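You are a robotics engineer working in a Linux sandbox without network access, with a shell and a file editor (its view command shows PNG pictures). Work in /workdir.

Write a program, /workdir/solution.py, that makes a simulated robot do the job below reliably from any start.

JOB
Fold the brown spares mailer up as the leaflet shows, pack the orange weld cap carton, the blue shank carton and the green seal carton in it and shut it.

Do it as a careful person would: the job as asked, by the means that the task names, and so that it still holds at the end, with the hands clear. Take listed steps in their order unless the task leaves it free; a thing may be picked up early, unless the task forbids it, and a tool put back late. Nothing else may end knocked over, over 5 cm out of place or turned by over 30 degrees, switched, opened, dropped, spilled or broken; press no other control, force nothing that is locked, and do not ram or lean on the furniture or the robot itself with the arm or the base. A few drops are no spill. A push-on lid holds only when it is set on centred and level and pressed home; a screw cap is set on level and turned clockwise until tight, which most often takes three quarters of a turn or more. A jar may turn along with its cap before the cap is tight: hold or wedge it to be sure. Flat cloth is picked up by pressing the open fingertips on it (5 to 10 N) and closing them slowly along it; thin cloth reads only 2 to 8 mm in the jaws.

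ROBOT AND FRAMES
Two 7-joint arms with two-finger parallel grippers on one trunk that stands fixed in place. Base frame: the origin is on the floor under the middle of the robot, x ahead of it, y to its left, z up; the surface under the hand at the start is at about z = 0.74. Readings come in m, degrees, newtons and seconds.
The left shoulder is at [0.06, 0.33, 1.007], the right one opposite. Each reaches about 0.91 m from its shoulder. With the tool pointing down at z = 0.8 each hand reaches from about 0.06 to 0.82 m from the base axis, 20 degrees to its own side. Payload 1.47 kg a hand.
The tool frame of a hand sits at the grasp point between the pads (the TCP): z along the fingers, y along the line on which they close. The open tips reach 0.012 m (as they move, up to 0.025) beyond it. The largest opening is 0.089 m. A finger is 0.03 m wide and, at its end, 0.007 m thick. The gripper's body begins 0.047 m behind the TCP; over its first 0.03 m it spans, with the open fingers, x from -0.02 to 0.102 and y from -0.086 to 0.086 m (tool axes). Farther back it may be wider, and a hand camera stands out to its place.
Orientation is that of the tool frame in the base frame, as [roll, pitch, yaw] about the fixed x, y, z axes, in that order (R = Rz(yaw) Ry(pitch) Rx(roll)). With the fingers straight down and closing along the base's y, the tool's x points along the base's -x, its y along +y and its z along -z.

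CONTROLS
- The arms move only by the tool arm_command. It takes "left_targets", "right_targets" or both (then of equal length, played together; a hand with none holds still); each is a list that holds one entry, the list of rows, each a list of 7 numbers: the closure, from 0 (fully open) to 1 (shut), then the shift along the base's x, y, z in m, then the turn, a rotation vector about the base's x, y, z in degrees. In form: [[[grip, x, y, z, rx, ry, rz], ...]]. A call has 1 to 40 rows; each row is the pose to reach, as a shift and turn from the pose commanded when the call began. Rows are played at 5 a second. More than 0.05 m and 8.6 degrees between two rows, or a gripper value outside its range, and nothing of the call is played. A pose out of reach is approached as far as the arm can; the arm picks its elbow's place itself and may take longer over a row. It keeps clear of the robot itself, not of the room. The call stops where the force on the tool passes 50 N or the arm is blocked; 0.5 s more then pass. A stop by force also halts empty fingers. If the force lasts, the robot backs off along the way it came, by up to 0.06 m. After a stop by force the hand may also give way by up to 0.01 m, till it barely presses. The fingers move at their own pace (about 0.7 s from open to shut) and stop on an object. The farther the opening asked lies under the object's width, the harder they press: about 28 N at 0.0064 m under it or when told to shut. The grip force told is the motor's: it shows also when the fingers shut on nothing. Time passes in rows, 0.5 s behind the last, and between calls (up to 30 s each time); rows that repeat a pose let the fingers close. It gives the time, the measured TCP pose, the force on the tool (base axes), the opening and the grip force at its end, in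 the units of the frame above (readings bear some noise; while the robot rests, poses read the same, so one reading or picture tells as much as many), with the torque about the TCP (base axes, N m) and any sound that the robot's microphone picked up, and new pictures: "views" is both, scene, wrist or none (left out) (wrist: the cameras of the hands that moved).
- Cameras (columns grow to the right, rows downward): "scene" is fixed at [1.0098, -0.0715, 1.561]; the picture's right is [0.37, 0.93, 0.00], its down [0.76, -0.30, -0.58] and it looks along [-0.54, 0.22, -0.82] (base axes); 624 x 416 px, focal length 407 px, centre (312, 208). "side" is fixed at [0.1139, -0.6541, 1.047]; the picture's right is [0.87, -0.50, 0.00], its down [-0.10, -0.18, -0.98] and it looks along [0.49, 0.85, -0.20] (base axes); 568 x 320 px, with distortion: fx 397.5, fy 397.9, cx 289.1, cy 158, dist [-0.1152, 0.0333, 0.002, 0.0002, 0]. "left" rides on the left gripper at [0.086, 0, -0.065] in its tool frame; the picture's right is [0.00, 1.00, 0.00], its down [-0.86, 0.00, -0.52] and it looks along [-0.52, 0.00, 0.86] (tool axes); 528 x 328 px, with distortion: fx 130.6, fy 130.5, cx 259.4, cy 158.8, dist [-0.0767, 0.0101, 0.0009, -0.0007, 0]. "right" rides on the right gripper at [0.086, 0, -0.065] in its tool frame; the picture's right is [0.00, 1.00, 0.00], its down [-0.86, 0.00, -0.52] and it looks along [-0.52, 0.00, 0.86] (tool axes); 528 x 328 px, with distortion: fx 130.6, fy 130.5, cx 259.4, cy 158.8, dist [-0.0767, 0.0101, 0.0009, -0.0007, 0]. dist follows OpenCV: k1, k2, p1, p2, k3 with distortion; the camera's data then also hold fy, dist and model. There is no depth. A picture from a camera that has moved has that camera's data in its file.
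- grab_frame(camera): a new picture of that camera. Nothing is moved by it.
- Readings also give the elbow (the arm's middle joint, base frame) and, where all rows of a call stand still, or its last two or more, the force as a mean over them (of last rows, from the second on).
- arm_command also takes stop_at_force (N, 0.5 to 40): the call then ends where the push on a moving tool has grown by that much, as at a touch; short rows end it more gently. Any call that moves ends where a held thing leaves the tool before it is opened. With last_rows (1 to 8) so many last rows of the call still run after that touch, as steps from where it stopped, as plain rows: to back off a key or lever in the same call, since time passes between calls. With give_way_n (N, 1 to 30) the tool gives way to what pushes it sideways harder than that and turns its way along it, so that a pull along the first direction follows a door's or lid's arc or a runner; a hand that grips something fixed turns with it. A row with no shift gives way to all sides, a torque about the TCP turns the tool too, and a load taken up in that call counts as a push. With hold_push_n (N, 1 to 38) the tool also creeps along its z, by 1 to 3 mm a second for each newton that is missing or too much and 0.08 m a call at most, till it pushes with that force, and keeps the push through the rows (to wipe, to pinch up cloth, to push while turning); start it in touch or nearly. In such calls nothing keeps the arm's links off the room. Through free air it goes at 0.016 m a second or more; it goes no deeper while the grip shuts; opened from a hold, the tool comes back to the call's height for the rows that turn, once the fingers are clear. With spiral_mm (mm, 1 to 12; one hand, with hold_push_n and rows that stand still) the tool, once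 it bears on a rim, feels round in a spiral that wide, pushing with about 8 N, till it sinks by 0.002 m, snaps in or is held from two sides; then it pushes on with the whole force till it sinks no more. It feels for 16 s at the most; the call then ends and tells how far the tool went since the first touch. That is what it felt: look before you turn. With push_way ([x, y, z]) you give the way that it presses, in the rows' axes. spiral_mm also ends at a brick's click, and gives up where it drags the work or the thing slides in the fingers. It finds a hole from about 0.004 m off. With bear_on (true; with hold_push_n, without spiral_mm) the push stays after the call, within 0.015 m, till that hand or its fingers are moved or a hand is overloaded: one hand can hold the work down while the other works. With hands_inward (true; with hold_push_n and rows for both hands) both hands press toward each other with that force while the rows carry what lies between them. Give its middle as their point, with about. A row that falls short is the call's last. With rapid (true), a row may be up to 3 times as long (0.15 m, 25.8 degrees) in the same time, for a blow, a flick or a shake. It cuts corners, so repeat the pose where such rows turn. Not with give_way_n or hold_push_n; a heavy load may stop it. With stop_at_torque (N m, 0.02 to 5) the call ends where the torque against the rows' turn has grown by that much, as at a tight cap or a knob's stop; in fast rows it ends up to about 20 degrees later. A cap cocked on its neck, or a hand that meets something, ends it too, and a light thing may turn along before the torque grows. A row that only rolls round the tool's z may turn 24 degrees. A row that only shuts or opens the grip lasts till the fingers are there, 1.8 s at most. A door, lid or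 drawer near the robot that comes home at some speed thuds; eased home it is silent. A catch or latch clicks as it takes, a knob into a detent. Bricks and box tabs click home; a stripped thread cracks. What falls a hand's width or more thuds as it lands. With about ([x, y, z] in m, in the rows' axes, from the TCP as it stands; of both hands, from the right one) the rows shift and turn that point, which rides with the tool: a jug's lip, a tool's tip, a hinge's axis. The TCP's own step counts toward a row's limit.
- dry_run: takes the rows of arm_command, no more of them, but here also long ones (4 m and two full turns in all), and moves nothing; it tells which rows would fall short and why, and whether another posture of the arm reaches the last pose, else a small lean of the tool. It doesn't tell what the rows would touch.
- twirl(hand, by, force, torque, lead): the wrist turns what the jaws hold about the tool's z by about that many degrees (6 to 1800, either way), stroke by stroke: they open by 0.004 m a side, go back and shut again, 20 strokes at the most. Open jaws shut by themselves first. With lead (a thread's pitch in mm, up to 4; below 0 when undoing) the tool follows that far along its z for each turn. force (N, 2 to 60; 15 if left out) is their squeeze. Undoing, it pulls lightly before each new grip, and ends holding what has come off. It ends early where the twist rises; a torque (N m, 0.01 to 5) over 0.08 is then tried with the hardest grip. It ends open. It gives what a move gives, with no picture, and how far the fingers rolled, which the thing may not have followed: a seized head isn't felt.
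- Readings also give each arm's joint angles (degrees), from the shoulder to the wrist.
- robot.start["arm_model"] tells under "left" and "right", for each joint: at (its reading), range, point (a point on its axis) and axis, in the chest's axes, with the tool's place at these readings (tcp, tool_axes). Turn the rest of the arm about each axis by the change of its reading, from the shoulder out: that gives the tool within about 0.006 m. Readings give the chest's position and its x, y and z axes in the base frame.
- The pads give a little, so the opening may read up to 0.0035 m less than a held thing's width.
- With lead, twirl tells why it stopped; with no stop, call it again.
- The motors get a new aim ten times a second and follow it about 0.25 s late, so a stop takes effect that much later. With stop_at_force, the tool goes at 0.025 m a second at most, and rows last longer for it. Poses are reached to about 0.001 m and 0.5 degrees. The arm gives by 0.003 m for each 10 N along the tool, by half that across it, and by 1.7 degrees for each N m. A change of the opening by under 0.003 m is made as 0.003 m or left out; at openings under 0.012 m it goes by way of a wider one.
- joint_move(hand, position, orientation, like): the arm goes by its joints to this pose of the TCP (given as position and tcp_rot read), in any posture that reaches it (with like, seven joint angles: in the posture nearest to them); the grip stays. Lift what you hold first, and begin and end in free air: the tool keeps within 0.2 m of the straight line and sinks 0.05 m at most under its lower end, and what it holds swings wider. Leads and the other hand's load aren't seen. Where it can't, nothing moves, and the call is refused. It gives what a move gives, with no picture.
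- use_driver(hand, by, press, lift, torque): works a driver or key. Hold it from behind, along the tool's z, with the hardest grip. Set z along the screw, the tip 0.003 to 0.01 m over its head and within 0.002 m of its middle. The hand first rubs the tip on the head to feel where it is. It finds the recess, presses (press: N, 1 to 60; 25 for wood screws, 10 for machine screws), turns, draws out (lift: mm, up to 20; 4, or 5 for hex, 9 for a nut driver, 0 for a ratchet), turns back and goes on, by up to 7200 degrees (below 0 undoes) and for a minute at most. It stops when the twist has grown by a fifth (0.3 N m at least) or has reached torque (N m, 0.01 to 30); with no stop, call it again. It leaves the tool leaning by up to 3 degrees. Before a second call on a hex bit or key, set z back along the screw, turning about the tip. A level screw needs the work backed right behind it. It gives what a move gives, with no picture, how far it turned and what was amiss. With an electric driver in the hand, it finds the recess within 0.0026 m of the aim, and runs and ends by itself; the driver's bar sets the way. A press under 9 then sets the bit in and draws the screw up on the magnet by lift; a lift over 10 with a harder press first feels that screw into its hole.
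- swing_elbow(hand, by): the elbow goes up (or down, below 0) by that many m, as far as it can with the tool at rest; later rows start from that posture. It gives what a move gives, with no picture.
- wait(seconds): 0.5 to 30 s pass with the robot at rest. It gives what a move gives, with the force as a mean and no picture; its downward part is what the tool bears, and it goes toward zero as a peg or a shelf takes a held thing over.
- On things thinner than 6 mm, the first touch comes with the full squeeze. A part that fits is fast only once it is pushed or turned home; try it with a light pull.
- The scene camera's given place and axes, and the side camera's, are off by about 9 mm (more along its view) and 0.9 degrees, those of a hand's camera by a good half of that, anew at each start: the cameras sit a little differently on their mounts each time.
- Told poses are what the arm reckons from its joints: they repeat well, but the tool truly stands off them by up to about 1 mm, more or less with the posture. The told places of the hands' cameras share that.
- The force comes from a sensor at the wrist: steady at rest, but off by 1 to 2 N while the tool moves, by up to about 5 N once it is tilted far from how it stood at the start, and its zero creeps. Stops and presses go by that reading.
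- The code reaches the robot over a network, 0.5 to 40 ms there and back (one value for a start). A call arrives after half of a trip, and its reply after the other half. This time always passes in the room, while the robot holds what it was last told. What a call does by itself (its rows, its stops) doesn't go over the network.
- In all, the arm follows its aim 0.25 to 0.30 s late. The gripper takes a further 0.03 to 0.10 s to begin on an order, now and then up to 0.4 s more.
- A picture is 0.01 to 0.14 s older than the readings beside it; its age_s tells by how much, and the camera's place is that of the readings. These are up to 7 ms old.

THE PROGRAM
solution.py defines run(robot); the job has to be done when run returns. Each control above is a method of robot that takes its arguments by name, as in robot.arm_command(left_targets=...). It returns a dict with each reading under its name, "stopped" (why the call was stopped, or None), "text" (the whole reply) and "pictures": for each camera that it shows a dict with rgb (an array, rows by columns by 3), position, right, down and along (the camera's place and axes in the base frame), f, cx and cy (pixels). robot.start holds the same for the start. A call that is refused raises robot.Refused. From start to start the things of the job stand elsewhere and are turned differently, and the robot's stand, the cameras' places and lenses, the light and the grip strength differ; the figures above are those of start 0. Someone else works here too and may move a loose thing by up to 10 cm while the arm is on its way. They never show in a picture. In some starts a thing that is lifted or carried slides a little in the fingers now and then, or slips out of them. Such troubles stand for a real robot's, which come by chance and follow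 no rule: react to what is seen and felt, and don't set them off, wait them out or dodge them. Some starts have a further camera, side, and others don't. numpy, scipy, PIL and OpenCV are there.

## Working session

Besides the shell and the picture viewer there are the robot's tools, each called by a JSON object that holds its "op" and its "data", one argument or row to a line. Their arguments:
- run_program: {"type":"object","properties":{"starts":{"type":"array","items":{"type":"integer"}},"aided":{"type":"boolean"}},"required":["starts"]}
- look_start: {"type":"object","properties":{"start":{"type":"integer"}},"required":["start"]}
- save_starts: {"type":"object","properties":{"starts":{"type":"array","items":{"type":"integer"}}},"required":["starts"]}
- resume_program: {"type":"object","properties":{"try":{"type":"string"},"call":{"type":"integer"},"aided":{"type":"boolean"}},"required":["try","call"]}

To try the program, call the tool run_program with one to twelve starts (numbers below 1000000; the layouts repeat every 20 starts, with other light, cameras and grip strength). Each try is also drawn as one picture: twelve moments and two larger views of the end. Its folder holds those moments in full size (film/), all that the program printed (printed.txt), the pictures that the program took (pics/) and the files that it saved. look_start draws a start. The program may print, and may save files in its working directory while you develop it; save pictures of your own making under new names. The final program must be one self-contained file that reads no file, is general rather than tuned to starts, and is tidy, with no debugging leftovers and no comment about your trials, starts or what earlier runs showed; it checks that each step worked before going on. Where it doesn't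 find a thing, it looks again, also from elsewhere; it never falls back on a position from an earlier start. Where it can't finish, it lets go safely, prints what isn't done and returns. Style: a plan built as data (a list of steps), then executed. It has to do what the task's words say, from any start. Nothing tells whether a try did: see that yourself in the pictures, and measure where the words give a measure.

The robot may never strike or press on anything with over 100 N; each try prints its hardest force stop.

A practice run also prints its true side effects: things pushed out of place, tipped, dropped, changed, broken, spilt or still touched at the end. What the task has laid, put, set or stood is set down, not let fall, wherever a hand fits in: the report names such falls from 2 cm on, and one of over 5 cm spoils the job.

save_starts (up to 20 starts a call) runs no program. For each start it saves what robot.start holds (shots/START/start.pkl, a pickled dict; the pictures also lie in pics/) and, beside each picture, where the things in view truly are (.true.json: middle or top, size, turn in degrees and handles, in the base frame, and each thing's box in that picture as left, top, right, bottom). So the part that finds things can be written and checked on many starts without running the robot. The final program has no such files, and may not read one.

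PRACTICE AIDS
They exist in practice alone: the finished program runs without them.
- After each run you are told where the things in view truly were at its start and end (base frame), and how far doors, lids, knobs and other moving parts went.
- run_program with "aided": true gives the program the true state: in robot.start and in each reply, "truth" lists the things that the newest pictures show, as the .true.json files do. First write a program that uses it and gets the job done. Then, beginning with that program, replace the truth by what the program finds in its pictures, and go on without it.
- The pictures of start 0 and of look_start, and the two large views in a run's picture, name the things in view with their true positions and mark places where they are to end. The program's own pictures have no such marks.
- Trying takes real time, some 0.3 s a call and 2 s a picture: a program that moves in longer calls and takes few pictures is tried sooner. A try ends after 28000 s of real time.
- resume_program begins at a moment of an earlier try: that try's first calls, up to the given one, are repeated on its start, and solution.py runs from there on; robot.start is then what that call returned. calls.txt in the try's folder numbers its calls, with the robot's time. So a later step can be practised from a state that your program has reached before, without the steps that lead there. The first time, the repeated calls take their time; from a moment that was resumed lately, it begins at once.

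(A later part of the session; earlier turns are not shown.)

```bash
cd /workdir && ./B && cat src/head.txt src/motion.py src/blank.py src/sight.py
```

```text
1304 lines, longest 148
"""Folds the spares mailer as its leaflet shows, packs the three cartons in it and shuts it.

PLAN, at the end of the file, lists the steps with the crease angles that each has to leave behind.
The hands' cameras find the things and check each step against a model of the blank.
"""
import re
from collections import namedtuple
from contextlib import suppress
from itertools import product

import cv2
import numpy as np
from scipy.optimize import least_squares
from scipy.spatial.transform import Rotation

import re

import cv2
import numpy as np
from scipy.spatial.transform import Rotation

HANDS = ('left', 'right')
OPEN = 88.8
TABLE_TOP = 740.
SHOULDER = np.array([330, 60])
TO_BASE = np.array([[0., 1, 0], [-1, 0, 0], [0, 0, 1]])


class Trouble(Exception):
    """A step did not work."""


def cos_sin(degrees):
    return np.array([np.cos(np.radians(degrees)), np.sin(np.radians(degrees))])


def turned(points, degrees):
    c, s = cos_sin(degrees)
    return np.asarray(points, float) @ np.array([[c, s], [-s, c]])


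def wrap(degrees, period=360):
    return (degrees + period / 2) % period - period / 2


def attitude(cam, lean):
    """Tool axes: fingers down, camera toward azimuth cam, body leaning by the vector lean."""
    tilt = Rotation.from_rotvec([-lean[1], lean[0], 0], degrees=True)
    return (tilt * Rotation.from_euler('z', cam, degrees=True)).as_matrix() * [1, -1, -1]


def tip_reach(width):
    """How far the finger tips stand beyond the TCP at this opening."""
    return np.sqrt(55 ** 2 - (width / 2 - 9) ** 2) - 29.9


def pose(x, y, z, cam, lean=(0, 0), width=0):
    """A hand's pose: the point midway between its tips, its attitude and its opening."""
    return np.array([x, y, z, cam, *lean, width], float)


def standing(x, y, z, cam, lean=(0, 0), width=0):
    """The pose whose lowest tip corner is at height z."""
    up = np.abs(attitude(cam, lean)[2])
    return pose(x, y, z + 15 * up[0] + (width / 2 + 7) * up[1], cam, lean, width)


def shifted(p, x=0, y=0, z=0, width=None):
    q = p + [x, y, z, 0, 0, 0, 0]
    q[6] = p[6] if width is None else width
    return q


def drawn_back(p, distance, width=None):
    """The pose from which the fingers come to p along their own length."""
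    return shifted(p, *attitude(p[3], p[4:6])[:, 2] * -distance, width)


def mirrored(p, side):
    """A pose written for the right side of the box, on the side +1 (right) or -1 (left)."""
    return p if side > 0 else p * [-1, 1, 1, -1, -1, 1, 1] + [0, 0, 0, 180, 0, 0, 0]


def placed(p, frame):
    """A pose given in a frame (x, y, yaw), in the table's frame."""
    return np.array([*(turned(p[:2], frame[2]) + frame[:2]), p[2], p[3] + frame[2],
                     *turned(p[4:6], frame[2]), p[6]])


def inverse(frame):
    return np.array([*-turned(frame[:2], -frame[2]), -frame[2]])


def bearing_and_roll(hand, p):
    """The angles of the arm's first and last joint with the elbow up and the hand upright at p."""
    side = 1 if hand == 'right' else -1
    bearing = np.degrees(np.arctan2(SHOULDER[0] - side * p[0], p[1] - SHOULDER[1]))
    return bearing, bearing + (90 - p[3]) * side


def untwisted(hand, p):
    """The pose, turned about the vertical as far as is needed to keep the wrist well within its range."""
    roll = bearing_and_roll(hand, p)[1]
    turn = (roll - np.clip(roll, -150, 150)) * (1 if hand == 'right' else -1)
    return np.r_[p[:3], p[3] + turn, turned(p[4:6], turn), p[6]]


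class Arms:
    """Moves the hands through poses in the table's frame: mm, x to the right, y ahead, z from the top."""

    def __init__(self, robot):
        self.robot = robot
        self.reply = robot.start
        self.top = TABLE_TOP
        self.clicks = 0
        self.aim = {h: self.measured(h, 270 if h == 'right' else -90) for h in HANDS}

    def tcp(self, p):
        axes = TO_BASE @ attitude(p[3], p[4:6])
        return (TO_BASE @ p[:3] + [0, 0, self.top] - axes[:, 2] * tip_reach(p[6])) / 1000, axes

    def width(self, hand):
        return self.reply[hand + '_grip_width'] * 1000

    def force(self, hand):
        return TO_BASE.T @ self.reply.get(hand + '_mean force', self.reply[hand + '_ft_force'])

    def measured(self, hand, cam=None, width=None):
        cam = self.aim[hand][3] if cam is None else cam
        width = self.width(hand) if width is None else width
        axes = TO_BASE.T @ Rotation.from_euler('xyz', self.reply[hand + '_tcp_rot'], degrees=True).as_matrix()
        tip = TO_BASE.T @ self.reply[hand + '_position'] * 1000 + axes[:, 2] * tip_reach(width)
        out = np.hypot(*axes[:2, 2])
        lean = -axes[:2, 2] * np.degrees(np.arctan2(out, -axes[2, 2])) / max(out, 1e-9)
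        flat = attitude(0, lean).T @ axes[:, 0]
        return pose(*tip - [0, 0, self.top], cam + wrap(np.degrees(np.arctan2(-flat[1], flat[0])) - cam), lean, width)

    def take_stock(self):
        """In free air: where a hand is not at the pose that it was sent to, goes on from where it is."""
        for hand in HANDS:
            seen = self.measured(hand, width=self.aim[hand][6])
            if np.abs(seen - self.aim[hand]).max() > 2.5:
                self.aim[hand] = seen

    def rows(self, paths, speed, hold):
        count = max(map(len, paths.values()))
        paths = {h: np.array([self.aim[h], *p, *[p[-1]] * (count - len(p))]) for h, p in paths.items()}
        rows = {h: [] for h in paths}
        for i in range(count):
            steps = [p[i + 1] - p[i] for p in paths.values()]
            n = max(max(np.linalg.norm(d[:3]) * 5 / speed, (abs(d[3]) + np.hypot(*d[4:6])) / 8) for d in steps)
            for h, p in paths.items():
                rows[h] += list(np.linspace(p[i], p[i + 1], max(1, int(np.ceil(n))) + 1)[1:])
        return {h: r + r[-1:] * hold for h, r in rows.items()}

    def command(self, hand, rows):
        start, start_axes = self.tcp(self.aim[hand])
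        out = []
        for p in rows:
            point, axes = self.tcp(p)
            turn = Rotation.from_matrix(axes @ start_axes.T).as_rotvec(degrees=True)
            out.append([float(np.clip(1 - p[6] / OPEN, 0, 1)), *(point - start).tolist(), *turn.tolist()])
        return [out]

    def move(self, paths, speed=200, hold=0, feel=None):
        """Plays the hands' paths together. With feel (N), ends at a touch and tells whether there was one."""
        rows = self.rows(paths, speed, hold)
        resting = {h: self.aim[h] for h in HANDS if h not in rows}
        options = {} if feel is None else {'stop_at_force': feel}
        while True:
            batch = {h: r[:40] for h, r in rows.items()}
            done = len(next(iter(batch.values())))
            self.reply = self.robot.arm_command(
                **{h + '_targets': self.command(h, r) for h, r in batch.items()}, **options)
            self.clicks += str(self.reply.get('heard')).count('click')
            stopped = self.reply['stopped']
            if stopped or 'short by' in self.reply['text']:
                self.aim = {h: self.measured(h, batch[h][done // 2][3] if h in batch else None,
                                             self.aim[h][6] if feel or h not in batch else None) for h in HANDS}
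                if stopped and feel:
                    return True
                if not stopped or 'held thing' not in stopped:
                    raise Trouble(stopped or 'a pose is out of reach')
                done = max(1, int(re.search(r'row (\d+)', stopped).group(1)) - 1)
                rows.update({h: [p] * len(next(iter(rows.values()))) for h, p in resting.items()})
            else:
                self.aim.update({h: r[-1] for h, r in batch.items()})
            rows = {h: r[done:] for h, r in rows.items()}
            if not next(iter(rows.values())):
                return False

    def swing(self, hand, p):
        """Goes by the joints to a pose in free air, with the elbow up and the wrist untwisted."""
        bearing, roll = bearing_and_roll(hand, p)
        point, axes = self.tcp(shifted(p, width=self.aim[hand][6]))
        self.reply = self.robot.joint_move(
            hand=hand, position=point.tolist(), like=[float(bearing), 0, 0, 115, 0, 70, float(wrap(roll))],
            orientation=Rotation.from_matrix(axes).as_euler('xyz', degrees=True).tolist())
        self.aim[hand] = shifted(p, width=self.aim[hand][6])
from motion import *

CARD = 2.5
HINGE_Z = 1.4
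BASE_X, BASE_Y = 93.3, 54.1
WALL = 50.5
EAR_X = 90.
LID_Y, TUCK_Y = 105.1, 209.7
WING_X = 82.


def make_panels():
    """The flat blank in its own frame (mm; y toward the lid): for each panel its parent, crease and outline."""
    def strip(half, y0, y1):
        return [(-half, y0), (half, y0), (half, y1), (-half, y1)]

    panels = {
        'base': (None, (0, 0), (1, 0), strip(BASE_X, -BASE_Y, BASE_Y)),
        'front': ('base', (0, -BASE_Y), (0, -1), strip(EAR_X, -BASE_Y - WALL, -BASE_Y)),
        'back': ('base', (0, BASE_Y), (0, 1), strip(EAR_X, BASE_Y, LID_Y)),
        'lid': ('back', (0, LID_Y), (0, 1), strip(WING_X, LID_Y, TUCK_Y)),
        'tuck': ('lid', (0, TUCK_Y), (0, 1), [(-79, TUCK_Y), (79, TUCK_Y), (79, 234), (73, 248), (59, 254),
                                              (-59, 254), (-73, 248), (-79, 234)]),
    }
    ear = np.array([(90, 56.5), (140.5, 56.5), (140.5, 85), (115, 101.5), (90, 103)])
    for side in (1, -1):
        for name, parent, outline in (
                ('front ear', 'front', ear * [1, -1]), ('back ear', 'back', ear),
                ('wing', 'lid', [(WING_X, 108), (96, 113), (108, 127), (124, 152), (124, 188), (WING_X, 202)]),
                ('outer', 'base', [(BASE_X, -54), (144.4, -54), (144.4, 54), (BASE_X, 54)]),
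                ('top', ('outer', side), [(144.4, -51), (151.2, -51), (151.2, 51), (144.4, 51)]),
                ('inner', ('top', side), [(151.2, -51), (200, -48), (200, 48), (151.2, 51)])):
            outline = np.multiply(outline, [side, 1])
            panels[name, side] = parent, outline[0], (side, 0), outline
    return panels


PANELS = make_panels()


def panel_places(angles):
    """Each panel's turn and shift from its flat place, for the given angles of the creases."""
    places = {None: (np.eye(3), np.zeros(3))}
    for name, (parent, crease, out, _) in PANELS.items():
        axes, shift = places[parent]
        fold = cv2.Rodrigues(np.radians(angles.get(name, 0.)) * np.array([out[1], -out[0], 0.]))[0]
        pivot = np.array([*crease, HINGE_Z])
        places[name] = axes @ fold, shift + axes @ (pivot - fold @ pivot)
    return places
from blank import *

from itertools import product
from scipy.optimize import least_squares

MOUNT_SPREAD = np.array([4, 4, 6, .5, .5, .5])
CARTONS = {'blue': (105, 28, 26), 'green': (48, 38, 20), 'orange': (56, 38, 26)}
LOOSE = ['front', 'back', 'lid', 'tuck'] + [(name, side) for name in ('wing', 'front ear', 'back ear') for side in (1, -1)]
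CORNERS = np.array([(x, y, z) for x in (-.5, .5) for y in (-.5, .5) for z in (0, 1)])
BODY_SLOPE = .66
AROUND = cos_sin(np.arange(0, 360, 10))


class View:
    """A hand camera's picture, white-balanced on the table, with the camera's place in the table's frame."""

    def __init__(self, hand, picture, top):
        self.hand = hand
        self.place = TO_BASE.T @ picture['position'] * 1000 - [0, 0, top]
        self.axes = TO_BASE.T @ np.array([picture[k] for k in ('right', 'down', 'along')]).T
        self.focal = np.array([picture['f'], picture.get('fy', picture['f'])])
        self.centre = np.array([picture['cx'], picture['cy']])
        self.distortion = np.array(picture.get('dist', np.zeros(5)), float)
        rgb = picture['rgb'].astype(np.float32) + 3
        upper = rgb[:len(rgb) * 2 // 3].reshape(-1, 3)
        pale = upper[(upper.min(1) > .72 * upper.max(1)) & (upper.max(1) > 90)]
        self.rgb = rgb / (np.median(pale, 0) if len(pale) else np.float32(180))
        red, green, blue = cv2.split(cv2.GaussianBlur(self.rgb, (3, 3), .6))
        level = (red + green + blue) / 3 + .15
        rosy, sunny = (red - green) / level, (green - blue) / level
        self.dark = self.rgb.max(2) < .3
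        self.dark[int(self.centre[1] + BODY_SLOPE * self.focal[1]):] = True
        self.brown = (rosy + sunny > .17) & (sunny > .7 * rosy) & (sunny < 2.2 * rosy)
        warm = rosy - .8 * sunny
        redder = (rosy - 1.2 * sunny > .055) | (warm > .07 + (np.median(warm[self.brown]) if self.brown.sum() > 1500 else .02))
        deeper = (red > .6) & (rosy + sunny > .5) & (rosy > .5 * sunny)
        self.colours = {'orange': (red - green > .09) & (sunny > -.02) & (redder | deeper),
                        'green': (rosy < -.07) & (sunny > -.02), 'blue': (sunny < -.17) & (rosy < 0)}
        self.evidence = np.where(self.dark, 0, np.where(self.brown, 1, -1)).astype(np.float32)
        self.card = self.rgb[..., 0] - self.rgb[..., 2]

    def patches(self, colour):
        """The pixels of each patch of this colour."""
        mask = cv2.filter2D(np.uint8(self.colours[colour]), -1, np.ones((3, 3))) * self.colours[colour] > 2
        count, labels, stats, _ = cv2.connectedComponentsWithStats(cv2.dilate(np.uint8(mask), np.ones((5, 5))))
        return [np.argwhere((labels == i) & mask)[:, ::-1] for i in range(1, count) if 90 < stats[i, 4] < 20000]

    def ground(self, pixel, mount, z):
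        """Where a pixel's ray meets the height z, and the size of a pixel there."""
        place, axes = self.frame(mount)
        flat = cv2.undistortPoints(np.array([[(pixel - self.centre) / self.focal]]), np.eye(3), self.distortion)
        ray = axes @ [*flat[0, 0], 1]
        depth = (z - place[2]) / min(ray[2], -.01)
        return (place + depth * ray)[:2], depth / self.focal[0]

    def frame(self, mount):
        return self.place + self.axes @ mount[:3], self.axes @ cv2.Rodrigues(np.radians(mount[3:]))[0]

    def project(self, points, mount):
        place, axes = self.frame(mount)
        local = (points - place) @ axes
        x, y = np.moveaxis(np.clip(local[..., :2] / np.maximum(local[..., 2:], 1), -4, 4), -1, 0)
        k1, k2, p1, p2, k3 = self.distortion
        r = x * x + y * y
        radial = 1 + r * (k1 + r * (k2 + r * k3))
        return np.stack([x * radial + 2 * p1 * x * y + p2 * (r + 2 * x * x),
                         y * radial + 2 * p2 * x * y + p1 * (r + 2 * y * y)], -1) * self.focal + self.centre


def sample(image, pixels):
    """The image at a grid of pixel places; 0 outside it."""
    return cv2.remap(image.astype(np.float32), pixels.astype(np.float32), None, cv2.INTER_LINEAR)


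def rim(outline, step):
    corners = np.array(outline, float)
    return np.vstack([np.linspace(a, b, int(np.ceil(np.hypot(*b - a) / step)), endpoint=False)
                      for a, b in zip(corners, np.roll(corners, -1, 0))])


RIMS = {name: rim(panel[3], 5) for name, panel in PANELS.items()}
RIM_ENDS = np.cumsum([len(r) for r in RIMS.values()])


def card_rims(box, angles):
    """The rims of all panels in the table's frame, and the panels' normals there."""
    places = panel_places(angles)
    yaw = cv2.Rodrigues(np.radians([0., 0., box[2]]))[0]
    points = [np.c_[r, np.full(len(r), HINGE_Z)] @ places[n][0].T + places[n][1] for n, r in RIMS.items()]
    normals = [np.tile(places[n][0][:, 2], (len(r), 1)) for n, r in RIMS.items()]
    return np.vstack(points) @ yaw.T + [box[0], box[1], 0], np.vstack(normals) @ yaw.T


def silhouette(view, faces, zoom):
    mask = np.zeros(np.multiply(view.dark.shape, zoom), np.uint8)
    for pixels in faces:
        for outline in np.split(np.int32(((pixels + .5) * zoom - .5) * 16), RIM_ENDS[:-1]):
            cv2.fillPoly(mask, [outline], 1, shift=4)
    return mask


def outline_matches(view, mount, box, angles, reach):
    """For rim points on the card's silhouette: their index, face, outward normal and the edge seen near them."""
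    points, normals = card_rims(box, angles)
    faces = [view.project(points + face * CARD / 2 * normals, mount) for face in (-1, 1)]
    mask = silhouette(view, faces, 4)
    along = np.vstack([np.roll(p, -1, 0) - np.roll(p, 1, 0) for p in np.split(faces[0], RIM_ENDS[:-1])])
    out = along[:, ::-1] * [1, -1] / (np.hypot(*along.T)[:, None] + 1e-9)
    index, out = np.tile(np.arange(len(points)), 2), np.vstack([out, -out])
    face = np.where(np.sum((faces[1] - faces[0])[index] * out, 1) > 0, 1, -1)
    pixels = np.where(face[:, None] > 0, faces[1][index], faces[0][index])
    beyond = pixels[:, None] + out[:, None] * np.array([.6, 2, 4])[:, None]
    keep = (sample(mask, (beyond + .5) * 4 - .5).max(1) < .5) & (np.abs(pixels / view.dark.shape[::-1] - .5).max(1) < .48)
    if not keep.any():
        return index[keep], face[keep], out[keep], pixels[keep], 0
    index, face, out, pixels = index[keep], face[keep], out[keep], pixels[keep]
    offsets = np.arange(-reach - 2, reach + 2.1, .5)
    lines = pixels[:, None] + out[:, None] * offsets[:, None]
    card, evidence = sample(view.card, lines), sample(view.evidence, lines)
    drop = (card[:, :-8] - card[:, 8:]) * (evidence[:, :-8] > .5) * (evidence[:, 8:] < -.5)
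    best = np.argmax(drop * (1 - .3 * np.abs(offsets[4:-4]) / reach), 1)
    step = np.take_along_axis(card, best[:, None] + np.arange(9), 1)
    share = (step - step[:, -1:]) / np.maximum(step[:, :1] - step[:, -1:], 1e-3)
    seen = pixels + out * (offsets[best] + (np.clip(share, 0, 1).sum(1) - .5) / 2)[:, None]
    good = drop[np.arange(len(best)), best] > .08
    return index[good], face[good], out[good], seen[good], int(np.sum(evidence[:, len(offsets) // 2] != 0))


class Sight:
    """What is known of the mailer (its frame and its creases' angles) and of the cameras' mounts."""

    def __init__(self):
        self.mounts = {hand: np.zeros(6) for hand in HANDS}
        self.box = np.array([0., 500, 0])
        self.angles = {}

    @property
    def folded(self):
        return self.angles.get('back', 0) > 60

    def in_box_frame(self, points):
        return turned(points[..., :2] - self.box[:2], -self.box[2])

    def beyond_walls(self, points):
        """How far these points lie outside the box's walls (within them: below 0); far, while no walls stand."""
        return (np.abs(self.in_box_frame(points)) - [EAR_X, BASE_Y]).max(-1) + 1000 * (not self.folded)

    def through_walls(self, corners):
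        """How far a thing with these corners would reach through a wall of the box, or stand hidden behind it."""
        out, (x, y) = self.beyond_walls(corners), self.in_box_frame(corners).T
        behind = self.folded and y.min() > 0 and np.abs(x).min() < EAR_X
        return max(0, out.max() if behind else min(-out.min(), out.max()))

    def overlap(self, views, box, angles):
        """How much more brown than other colours the card would cover in this state."""
        points = card_rims(box, angles)[0]
        return sum(np.sum(v.evidence * silhouette(v, [v.project(points, self.mounts[v.hand])], 1)) for v in views)

    def search(self, views, reach, turn):
        """Tries frames round the last known one and keeps that in which the card covers the most brown."""
        points = card_rims(np.zeros(3), self.angles)[0]
        points = np.vstack([(.85 * p + .15 * p.mean(0))[::7] for p in np.split(points, RIM_ENDS[:-1])])
        for step, yaw_step in ((20, 9), (5, 3)):
            shifts = np.arange(-reach, reach + 1, step)
            spots = np.stack(np.meshgrid(shifts, shifts, 0), -1).reshape(-1, 1, 3) + [*self.box[:2], 0]
            frames = []
            for yaw in self.box[2] + np.arange(-turn, turn + 1, yaw_step):
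                places = spots + np.c_[turned(points[:, :2], yaw), points[:, 2]]
                score = sum(sample(v.evidence, v.project(places, self.mounts[v.hand])).sum(1) for v in views)
                frames.append(np.array([*spots[np.argmax(score), 0, :2], wrap(yaw)]))
            self.box = max(frames, key=lambda frame: self.overlap(views, frame, self.angles))
            reach, turn = step, yaw_step

    def scan(self, views, crease, reach):
        """Tries other angles of a crease; of those that look alike, keeps the nearest to the expected one."""
        expected = self.angles.get(crease, 0)
        angles = np.unique(np.clip(expected + np.arange(-reach, reach + 1., 4), -40, 130))
        scores = np.array([self.overlap(views, self.box, {**self.angles, crease: a}) for a in angles])
        self.angles[crease] = angles[np.argmax(scores - np.abs(angles - expected))]

    def measure(self, views, before, expected):
        """Finds the frame and the creases' angles, of which some may have changed. Returns the share that fits."""
        guesses = [{**before, **{c: before.get(c, 0) + part * (a - before.get(c, 0)) for c, a in expected.items()}}
                   for part in (1, .5, 0)]
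        loose = LOOSE if guesses[0] else []
        for reach, turn in ((0, 0), (120, 36)):
            self.angles = guesses[0]
            self.search(views, reach, turn)
            for _ in range(2):
                self.angles = dict(max(guesses, key=lambda g: self.overlap(views, self.box, g) + 30 * (g is guesses[0])))
                for crease in [*expected, *loose]:
                    self.scan(views, crease, 132 if crease in expected else 32)
                share = self.fit(views, loose)
            if share > .65:
                break
        return share

    def on_table(self, view, image, spots):
        return sample(image, view.project(np.dstack([spots, np.zeros(spots.shape[:2])]), self.mounts[view.hand]))

    def table_edge(self, views, outward, depths, across):
        """How far in the direction outward the pale table top ends."""
        spots = depths[:, None, None] * np.array(outward) + across[:, None] * np.abs(outward[::-1])
        drop = np.zeros(len(depths))
        for view in views:
            pale = self.on_table(view, np.where(view.brown, np.nan, view.rgb.min(2)), spots)
            step = pale[:-8] - pale[8:]
            drop[4:-4] += np.nansum(np.clip(step, 0, .6) * (pale[8:] > 0) * (pale[8:] < .5), 1)
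        peak = np.clip(drop - .6 * drop.max(), 0, None) * (np.abs(depths - depths[np.argmax(drop)]) < 8)
        return float(peak @ depths / peak.sum()) if drop.max() > 5 else None

    def find_carton(self, views, name, bounds):
        """The carton of this colour whose outline fits best: its frame, and its length, width and height as it lies.

        At the box, its foot may be hidden, and it may lean on a wall; the height is then that of its middle."""
        def corners(x, size, hidden, pitch):
            along, up = turned(np.maximum(CORNERS[:, ::2], [-1, hidden]) * size[::2], pitch * x[3]).T
            lift = floor + size[0] / 2 * abs(cos_sin(pitch * x[3])[1])
            return np.c_[turned(np.c_[along, CORNERS[:, 1] * size[1]], x[2]) + x[:2], up + lift]

        def misses(x, *lying):
            return (view.project(corners(x, *lying), self.mounts[view.hand]) @ AROUND).max(0) - reaches

        length, width, height = CARTONS[name]
        sizes = np.array([(length, width, height), (length, height, width), (width, height, length)])
        found = []
        for view in views:
            for pixels in view.patches(name):
                middle, scale = view.ground(pixels.mean(0), self.mounts[view.hand], height / 2)
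                if not (np.all(middle > bounds[0]) and np.all(middle < bounds[1])
                        and .5 * width < np.ptp(pixels, axis=0).max() * scale < 3 * length):
                    continue
                reaches = (pixels @ AROUND).max(0) + .3
                floor, feet = (CARD, (0, .5, 1)) if self.beyond_walls(middle) < 18 else (1, (0,))
                lyings = [(doubt * (1 + 2 * hidden), size, hidden, 0) for doubt, size in zip((0, .5, .5), sizes) for hidden in feet]
                lyings += [(1.5, sizes[0], 0, pitch) for pitch in (45, -45) if self.beyond_walls(middle) < 80 < length]
                for (doubt, size, hidden, pitch), yaw in product(lyings, (0, 60, 120)):
                    fit = least_squares(misses, [*middle, yaw, 1], args=(size, hidden, pitch), max_nfev=20)
                    points = corners(fit.x, size, hidden, pitch)
                    x, y, z = points.mean(0)
                    doubt += np.sqrt(np.mean(fit.fun ** 2) + .3) * scale + self.through_walls(points) / 1.5 * (not pitch)
                    found.append((doubt, np.array([x, y, fit.x[2]]), np.r_[size[:2], z + height / 2] if pitch else size))
        return min(found, key=lambda f: f[0]) if found else None

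    def fit(self, views, creases=(), calibrate=False, reaches=(8, 5, 3, 2, 2)):
        """Fits the frame, these creases and, if asked, the mounts to the card's edges. Returns the share that fits."""
        def unpack(x):
            mounts = dict(zip(HANDS, x[-12:].reshape(2, 6))) if calibrate else self.mounts
            return x[:3], {**self.angles, **dict(zip(creases, x[3:]))}, mounts

        def misses(x):
            box, angles, mounts = unpack(x)
            points, normals = card_rims(box, angles)
            return np.concatenate([
                np.sum(out * (v.project(points[i] + face[:, None] * CARD / 2 * normals[i], mounts[v.hand]) - seen), 1)
                for v, (i, face, out, seen, _) in zip(views, matches)])

        x = np.array([*self.box, *[self.angles.get(c, 0.) for c in creases]], float)
        prior, spread = x.copy(), np.array([100, 100, 30, *[3] * len(creases)], float)
        if calibrate:
            x = np.r_[x, self.mounts['left'], self.mounts['right']]
            prior, spread = np.r_[prior, np.zeros(12)], np.r_[spread, MOUNT_SPREAD, MOUNT_SPREAD]
        for reach in reaches:
            box, angles, mounts = unpack(x)
            matches = [outline_matches(v, mounts[v.hand], box, angles, reach) for v in views]
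            miss = misses(x)
            slopes = np.array([(misses(x + step) - miss) / .1 for step in np.eye(len(x)) * .1]).T
            change = np.zeros(len(x))
            for _ in range(6):
                weighted = slopes.T / (1 + ((miss + slopes @ change) / (reach / 4)) ** 2)
                change = -np.linalg.solve(weighted @ slopes + np.diag(spread ** -2), weighted @ miss + (x - prior) / spread ** 2)
            x = x + change
        self.box, self.angles, self.mounts = unpack(x)
        self.miss, self.matches = misses(x), matches
        return np.sum(np.abs(misses(x)) < 1) / max(60, sum(m[-1] for m in matches))
```

```bash
cd /workdir && cat src/fold.py
```

```text
from sight import *

DWELL = 30
HOOK_X = 55.
STAND_Y = 160.


def pushing(angle, length, lean, depth, near=7, far=-7):
    """Where the tips stand (outward, up; from the hinge) when a finger holds a panel at angle by its free edge.

    The hand leans outward by lean. The finger's two faces are near and far ahead of the hand's middle,
    and it reaches depth past the edge."""
    along, normal = cos_sin(angle), cos_sin(angle - 90)
    shank, ahead = cos_sin(90 - lean), cos_sin(180 - lean)
    tip = length * along + CARD / 2 * normal - depth * (shank if angle < 90 - lean else along)
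    return tip + normal * max(0, (near - far) * normal @ ahead) - near * ahead + [0, HINGE_Z]


def girth(cam, lean, direction):
    """How far the shut finger tips stand out from their middle in a direction."""
    return np.abs(direction @ attitude(cam, lean)[:2, :2]) @ [15, 7]


def astride(x, z, width):
    """The pose with a finger on either side of the right wall."""
    return pose(x, -8, z, 270, (0, -5), width)


class Folder:
    """The hands' work on the card, written in the mailer's own frame."""

    def __init__(self, robot):
        self.robot, self.arms, self.sight = robot, Arms(robot), Sight()
        self.edge = None

    @property
    def cramped(self):
        """Whether only a steep finger fits between the table's edge and the robot's stand."""
        return self.edge < STAND_Y + 62

    def go(self, speed=200, hold=0, feel=None, side=1, **paths):
        """Moves hands in the box's frame. For side -1, paths and hands are mirrored."""
        paths = {h if side > 0 else HANDS[h == 'left']:
                 [placed(mirrored(p, side), self.sight.box) for p in np.atleast_2d(path)] for h, path in paths.items()}
        return self.arms.move(paths, speed, hold, feel)

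    def aim(self, hand, side=1):
        return mirrored(placed(self.arms.aim[hand if side > 0 else HANDS[hand == 'left']], inverse(self.sight.box)), side)

    def rise(self, hand, z, side=1):
        p = self.aim(hand, side)
        return shifted(p, z=max(0, z - p[2]))

    def stand_by(self, left, right, side=1):
        """Brings the hands to either side of the box, with their cameras toward these azimuths."""
        for hand in HANDS:
            if abs(self.arms.reply[hand + '_joint angles'][2]) > 60:
                p = self.arms.aim[hand]
                high = pose(-270 if hand == 'left' else 270, self.sight.box[1], 260, p[3], width=p[6])
                self.arms.move({hand: [shifted(p, z=max(0, 110 - p[2])), shifted(high, z=-130), high]})
                self.arms.swing(hand, high)
        self.go(side=side, **{h: [self.rise(h, 110, side), pose(x, 0, 110, self.aim(h, side)[3], width=self.aim(h, side)[6]),
                                  pose(x, 0, 110, cam)] for h, x, cam in (('left', -250, left), ('right', 250, right))})
        self.arms.take_stock()

    def hold_down(self, p, side=1):
        """Presses the left hand (mirrored: the right) on the card with its tips."""
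        self.go(left=shifted(p, z=25), side=side)
        inward = placed(mirrored(pose(-330, 60, 0, 0), side), inverse(self.sight.box))[:2] * [side, 1] - p[:2]
        self.go(left=[shifted(p, z=4), p, shifted(p, *3.5 * inward / np.hypot(*inward), -11)], speed=40, hold=1, side=side)

    def hold_chain(self, side):
        self.hold_down(standing(-172, 0, CARD, 180, (-12, 0), 80), side)

    def bearing(self, angle, hinge, length):
        """The pose in which the nearer finger bears the free edge of the card, turned up by angle about y = hinge."""
        steep, wide = (self.cramped * np.interp(length * np.radians(angle), rise, [1, 0]) for rise in ([3, 24], [24, 42]))
        lean, width = 35 - 20 * steep, 30 + 36 * wide
        out, up = pushing(angle, length, lean, np.interp(angle, [30, 90], [16, 11]) - 3 * steep, -width / 2, -width / 2 - 7)
        return pose(HOOK_X, hinge - out + 2.5 * steep, up, 180, (0, -lean), width)

    def way_under(self):
        """The way from above to under the edge that overhangs the table."""
        steps = [(-12, 50), (-11.4, 10.6), (-6.4, 10.1), (-3, 0), (0, 0)] if self.cramped else [(-22, 50), (-18, -2), (0, -1)]
        return [shifted(self.bearing(0, -BASE_Y, WALL), y=y, z=z) for y, z in steps]

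    def hook_under(self, holder):
        """The left hand holds the card down, the right gets a finger under the front wall's edge."""
        way = self.way_under()
        self.stand_by(90, 180)
        self.go(left=shifted(holder, z=70), right=[pose(150, -60, 90, 180), way[0]])
        self.hold_down(holder)
        self.go(right=way[1:], speed=15 if self.cramped else 60)
        self.note('hooked')

    def crease_back(self):
        """Holds the back wall down and tips the base up by its overhanging front edge."""
        def tipped(*angles):
            return [self.bearing(a, BASE_Y, 2 * BASE_Y + WALL) for a in angles]

        holder = standing(-30, 73, CARD, 90, (0, 28), OPEN)
        self.hook_under(holder)
        self.go(right=tipped(*range(0, 17, 2)), speed=30)
        self.note('lifted')
        self.go(right=tipped(*range(20, 89, 4)), speed=100)
        self.note('tipped')
        self.go(right=tipped(*range(84, 35, -6)))
        self.go(left=[shifted(holder, z=30), pose(-30, 85, 120, 90, (0, 5), OPEN)])
        self.note('holder off')
        self.go(right=tipped(32, 26, 20), speed=100)
        self.go(right=tipped(*range(16, 0, -2)) + self.way_under()[-2::-1], speed=40)

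    def stand_front(self):
        """Holds the base down, lifts the front wall by its edge and folds it over, so that it springs back upright."""
        def raised(*angles):
            return [self.bearing(a, -BASE_Y, WALL) for a in angles]

        def pushed(angle, reach, depth=0):
            out, up = pushing(angle, reach, 25, depth)
            return pose(HOOK_X, -BASE_Y - out, up, 180, (0, -25))

        self.hook_under(standing(-36, 17, CARD, 90, (0, -4), OPEN))
        self.go(right=raised(*range(0, 106, 5)), speed=30)
        self.note('raised')
        back = raised(85, 70, 55, 48)
        self.go(right=back + [shifted(back[-1], y=-25, z=25)])
        over = [pushed(a, WALL, 12) for a in (40, 50, 60, 75, 90, 105, 120)] + [pushed(140, 38), pushed(160, 35)]
        self.go(right=[shifted(over[0], y=-25, z=15), shifted(over[0], y=-12)], hold=2)
        self.go(right=over + [pushed(166, 35)], speed=60, hold=DWELL)
        self.note('pressed')
        self.go(right=over[:2:-1] + [shifted(over[3], y=-15, z=30), pose(130, -90, 130, 180)], speed=120)
        self.go(left=self.rise('left', 130))

    def stand_back(self):
        """Holds a side panel down and folds the lid and back wall over, so that they spring back upright."""
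        def pushed(angle, reach):
            out, up = reach * cos_sin(angle) + CARD / 2 * cos_sin(angle - 90)
            far = np.interp(reach, [60, 176], [0, 1])
            return pose(80 * far - 40, BASE_Y + out + 7, HINGE_Z + up - (24 if angle <= 90 else 0), 0,
                        (15 * far, 10 - 10 * far))

        self.stand_by(180, 0)
        self.hold_chain(1)
        up = [pushed(a, 200) for a in range(30, 91, 10)]
        over = [pushed(a, 176) for a in (100, 110, 122)] + [pushed(126, 110), pushed(124, 46), pushed(145, 42)]
        self.go(right=[shifted(up[0], x=120, y=12, z=60), shifted(up[0], y=12, z=60), shifted(up[0], y=12)])
        self.go(right=up + over, speed=150)
        self.go(right=pushed(168, 38), speed=40, hold=DWELL)
        self.note('pressed')
        self.go(right=over[::-1] + up[:-4:-1] + [shifted(up[-3], y=10, z=45), shifted(up[-3], x=170, y=10, z=45)])
        self.go(left=self.rise('left', 70), right=pose(210, 0, 70, 0))

    def square_up(self):
        """Pushes the box away from the edge by its front wall, which also sets it straight."""
        def both(y, z):
            return dict(left=pose(-68, y, z, 180, (-5, 0)), right=pose(68, y, z, 0, (5, 0)))

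        self.stand_by(180, 0)
        self.go(**both(-86, 85))
        self.go(**both(-86, 14), speed=60)
        self.sight.box = np.array([self.sight.box[0], max(self.sight.box[1] + 14, 400), 0])
        self.go(**both(-69, 14), speed=50)
        self.go(**both(-86, 85))

    def fold_ears(self, side):
        """Holds the far side panel down and folds the two ears over, keeping clear of the lid's wing."""
        def pushed(end, angle, cam, lean):
            along, normal = cos_sin(angle) * [1, -end], cos_sin(angle - 90) * [1, -end]
            spot = np.interp(angle, [0, 90], [41, 34]) * along + (girth(cam, lean, normal) + CARD / 2) * normal
            return pose(*spot + [EAR_X, end * (BASE_Y + 3)], 24, cam, lean)

        angles = range(0, 145, 12)
        back = [pushed(1, a, 8, (34, np.interp(a, [0, 110], [0, -28]))) for a in angles]
        front = [pushed(-1, a, 25, (4, -4)) for a in angles]
        self.stand_by(180, 8, side)
        self.hold_chain(side)
        for path, y in ((back, 34), (front, -38)):
            self.go(right=[shifted(path[0], x=70, y=y, z=55), shifted(path[0], x=60, y=y, z=10)], side=side)
            self.go(right=[shifted(path[0], y=y)] + path, speed=70, hold=DWELL, side=side)
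            self.note('pressed')
            self.go(right=path[:3:-1] + [shifted(path[4], x=50, z=20), shifted(path[4], x=70, z=60)], speed=120, side=side)
        self.go(left=self.rise('left', 90, side), side=side)

    def roll_side(self, side):
        """Grips the far side, rolls a side panel over its ears and locks it."""
        grip = pose(-EAR_X, 0, 18, -90, (0, -8))
        angles = self.sight.angles
        curled = angles.get(('outer', side), 0) > 20 and angles['top', side] + angles['inner', side] > 45
        self.stand_by(-90, 270 if curled else 200, side)
        self.go(left=shifted(grip, z=60, width=34), side=side)
        self.go(left=shifted(grip, width=34), speed=50, side=side)
        self.go(left=grip, hold=3, side=side)
        self.go(left=shifted(grip, z=-10), speed=20, hold=2, side=side)
        (self.close_side if curled else self.raise_side)(grip, side)
        self.ease_holder(side)
        self.go(right=[astride(78, 45, 36), astride(78, 22, 36)], speed=40, hold=10, side=side)
        self.ease_holder(side)
        self.lock_side(side)
        self.go(left=shifted(self.aim('left', side), width=34), hold=2, side=side)
        self.go(left=self.rise('left', 80, side), side=side)

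    def ease_holder(self, side):
        """Leaves only a light press on the far side: more would tip the front and back walls into the way."""
        rise = np.clip((self.arms.force(HANDS[side < 0])[2] - 1.5) / 1.9, -2, 12)
        self.go(left=shifted(self.aim('left', side), z=rise), speed=20, hold=1, side=side)

    def raise_side(self, grip, side):
        """Lifts the box to get a finger under the flat side panel, and folds that up and over."""
        def pushed(hinge, length, angle, lean, cam):
            half = girth(cam, (0, 0), [1, 0])
            out, up = np.add(hinge, pushing(angle, length, lean, 14, half, -half))
            return pose(out, -8, up, cam, (lean, 0))

        start = pushed((BASE_X, 0), 106.7, 18, 38, 200)
        self.go(right=shifted(start, x=35, z=70), side=side)
        self.go(left=shifted(grip, z=10) + [0, 0, 0, 0, -6, 0, 0], right=shifted(start, x=35), speed=50, side=side)
        self.go(right=start, speed=80, side=side)
        self.go(left=shifted(grip, z=-6), speed=50, side=side)
        self.go(right=[pushed((BASE_X, 0), 106.7, a, np.interp(a, [40, 85], [38, 5]), np.interp(a, [55, 95], [200, 270]))
                       for a in range(20, 96, 5)], speed=90, side=side)
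        self.go(right=shifted(self.aim('right', side), x=20, width=40), speed=25, hold=1, side=side)
        self.go(right=[shifted(pushed((BASE_X - 3, 53), 50, a, 0, 270), x=20, width=40) for a in range(105, 166, 15)],
                speed=70, side=side)

    def close_side(self, grip, side):
        """Pushes a side panel that has sprung half open upright with one finger, while the other reaches over it."""
        def pushed(angle, width):
            out, up = pushing(angle, 53, 25, 14, -width / 2, -width / 2 - 7)
            return pose(BASE_X + out, -8, up, 270, (25, -5), width)

        self.go(left=shifted(grip, z=-6), right=shifted(pushed(35, 80), x=15, z=70), side=side)
        self.go(right=[shifted(pushed(35, 80), x=15)] + [pushed(a, 80) for a in range(35, 91, 5)], speed=50, side=side)
        self.go(right=pushed(90, 46), speed=12, hold=1, side=side)

    def lock_side(self, side):
        """Pinches the inner wall upright, strokes it down till its tabs are in their slots, and presses it home."""
        def go(path, speed, hold=0):
            self.go(right=path, speed=speed, hold=hold, side=side)

        hand, home = HANDS[side > 0], self.arms.clicks + 2
        for _ in range(4):
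            go(astride(83, 13, 26), 20)
            go([astride(89, 19, 14), astride(89.5, 22, 5)], 8, 5)
            self.note('pinch')
            if self.arms.width(hand) > 11.5:
                continue
            go(astride(89.5, 22, 2), 10, 2)
            for z in (10, 4, 0, -3, -6, -8):
                if self.arms.clicks < home and self.arms.force(hand)[2] < 37 and self.arms.measured(hand)[2] > 5:
                    go(astride(89.5, z, 2), 10, 4 if z > 0 else 14)
            self.note('stroked')
            z = self.arms.measured(hand)[2]
            go(astride(89.5, z, 2), 20, 1)
            go([astride(89.5, z, 22), astride(89.5, z + 6, 22)], 20, 2)
            go(astride(89.5, z + 6, 16), 20, 3)
            self.note('stays')
            if self.arms.reply[hand + '_grip_force'] < .8:
                break
        else:
            raise Trouble('the inner wall does not stay upright')
        go([astride(90, 66, 30), astride(89, 66, 0)], 80, 2)
        for x in (89, 86.5):
            go(astride(x, 58, 0), 40)
            for z in (42, 38):
                go(astride(x, z, 0), 15, 3)
                self.note('top')
                if self.arms.force(hand)[2] > 32:
                    break
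        go(astride(86.5, 70, 0), 100)

    def fold_tuck(self, most=150):
        """Grips the lid by its left wing and folds the tuck flap over."""
        def pushed(angle):
            lean = np.interp(angle, [60, 150], [0, -28])
            out, up = pushing(90 + angle, 44, lean, 12)
            return pose(15, BASE_Y + out, TUCK_Y - BASE_Y + up, 180, (0, lean))

        grip = pose(-72, BASE_Y, 97, 180, (-50, 0))
        outside = shifted(grip, x=-70, z=58, width=44)
        path = [pushed(a) for a in np.linspace(0, most, 12)]
        self.stand_by(180, 180)
        self.go(left=outside, right=[pose(250, 0, 240, 180), shifted(path[0], y=25, z=50)])
        self.go(left=shifted(grip, width=44), right=shifted(path[0], y=25), speed=60)
        self.go(left=grip, hold=3)
        self.note('pinched')
        self.go(right=path, speed=60, hold=DWELL)
        self.note('pressed')
        self.go(right=path[:5:-1] + [shifted(path[6], y=-10, z=60)], speed=100)
        self.go(left=shifted(grip, width=44), hold=2)
        self.go(left=outside, right=pose(250, 0, 220, 180), speed=120)

    def fold_wing(self, side, most=163):
        """Grips the front wall and folds a wing over, low down and under the tuck flap."""
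        def pushed(angle):
            along, normal = cos_sin(-angle), cos_sin(90 - angle)
            cam, lean = -15, (np.interp(angle, [0, 100], [28, 45]), np.interp(angle, [20, 130], [12, -20]))
            spot = 28 * along + (girth(cam, lean, normal) + CARD / 2) * normal
            return pose(*spot + [WING_X, BASE_Y], 87, cam, lean)

        grip = pose(-50, -BASE_Y, 30, 180, (-18, -8))
        path = [pushed(a) for a in np.linspace(0, most, 12)]
        self.stand_by(180, -15, side)
        self.go(left=shifted(grip, x=-10, y=-5, z=40, width=26), right=[shifted(path[0], x=90, y=20), shifted(path[0], x=45, y=20)], side=side)
        self.go(left=shifted(grip, width=26), right=shifted(path[0], y=20), speed=50, side=side)
        self.go(left=grip, hold=3, side=side)
        self.go(right=path[:5], speed=60, side=side)
        self.note('half')
        self.go(right=path[5:], speed=60, hold=DWELL, side=side)
        self.note('pressed')
        self.go(right=path[:4:-1] + [shifted(path[5], x=70)], speed=100, side=side)
        self.go(left=shifted(grip, width=26), hold=2, side=side)
        self.go(left=shifted(grip, x=-10, y=-5, z=40, width=26), side=side)

    def shut(self):
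        """One hand presses the box down. Of the other, one finger lowers the lid and one steers the tuck flap in."""
        def outside(lid, reach, tuck=0, beyond=0):
            return ([BASE_Y, LID_Y - BASE_Y + HINGE_Z] + reach * cos_sin(90 + lid)
                    + beyond * cos_sin(90 + lid + tuck) + CARD / 2 * cos_sin(lid + tuck))

        def lowering(lid, lean, width, reach=63):
            return pose(15, *outside(lid, reach) - width / 2 * cos_sin(lean), 180, (0, -lean), width)

        def steering(lid, tuck):
            span = outside(lid, 63) - outside(lid, TUCK_Y - LID_Y, tuck, 27)
            return lowering(lid, np.degrees(np.arctan2(span[1], span[0])), np.hypot(*span))

        holder = pose(100.5, 0, 50, 0, (30, 0), 72)
        start = self.sight.angles['lid']
        swing = [lowering(a, np.interp(a, [0, 60], [-18, -4]), 84, np.interp(a, [0, 60], [82, 63]))
                 for a in range(int(np.clip(start - 10, 0, 60)), 61, 6)]
        self.stand_by(180, 0)
        self.go(left=[pose(-250, 0, 200, 180), shifted(swing[0], y=14, z=70)], right=[shifted(holder, x=50, z=40), shifted(holder, x=4, z=15)])
        self.go(left=shifted(swing[0], y=14), right=shifted(holder, z=3), speed=60)
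        self.go(right=shifted(holder, x=-2, z=-9), speed=20, hold=1)
        self.note('held', ('left', 'right'))
        self.go(left=swing, speed=60)
        self.note('lid', ('left',))
        if start < 74:
            self.go(left=[steering(60, a) for a in range(60, 113, 4)], speed=20, hold=3)
            self.note('vee', ('left',))
            self.go(left=[steering(a, 112) for a in (64, 68, 71)], speed=20, hold=1)
            self.note('in', ('left',))
            lean, width = -self.aim('left')[5], self.aim('left')[6]
            self.go(left=[lowering(71 + i * .7, lean - i, width + 3.5 * i) for i in range(1, 12)], speed=20)
            self.note('free', ('left',))
        self.go(left=[lowering(a, 3, self.aim('left')[6]) for a in (82, 86, 90, 93)], speed=20, hold=5)
        self.note('down', ('left',))
        self.go(left=self.rise('left', 120), speed=60)
        self.go(right=[shifted(holder, z=5), shifted(holder, x=50, z=60)], speed=60)
```

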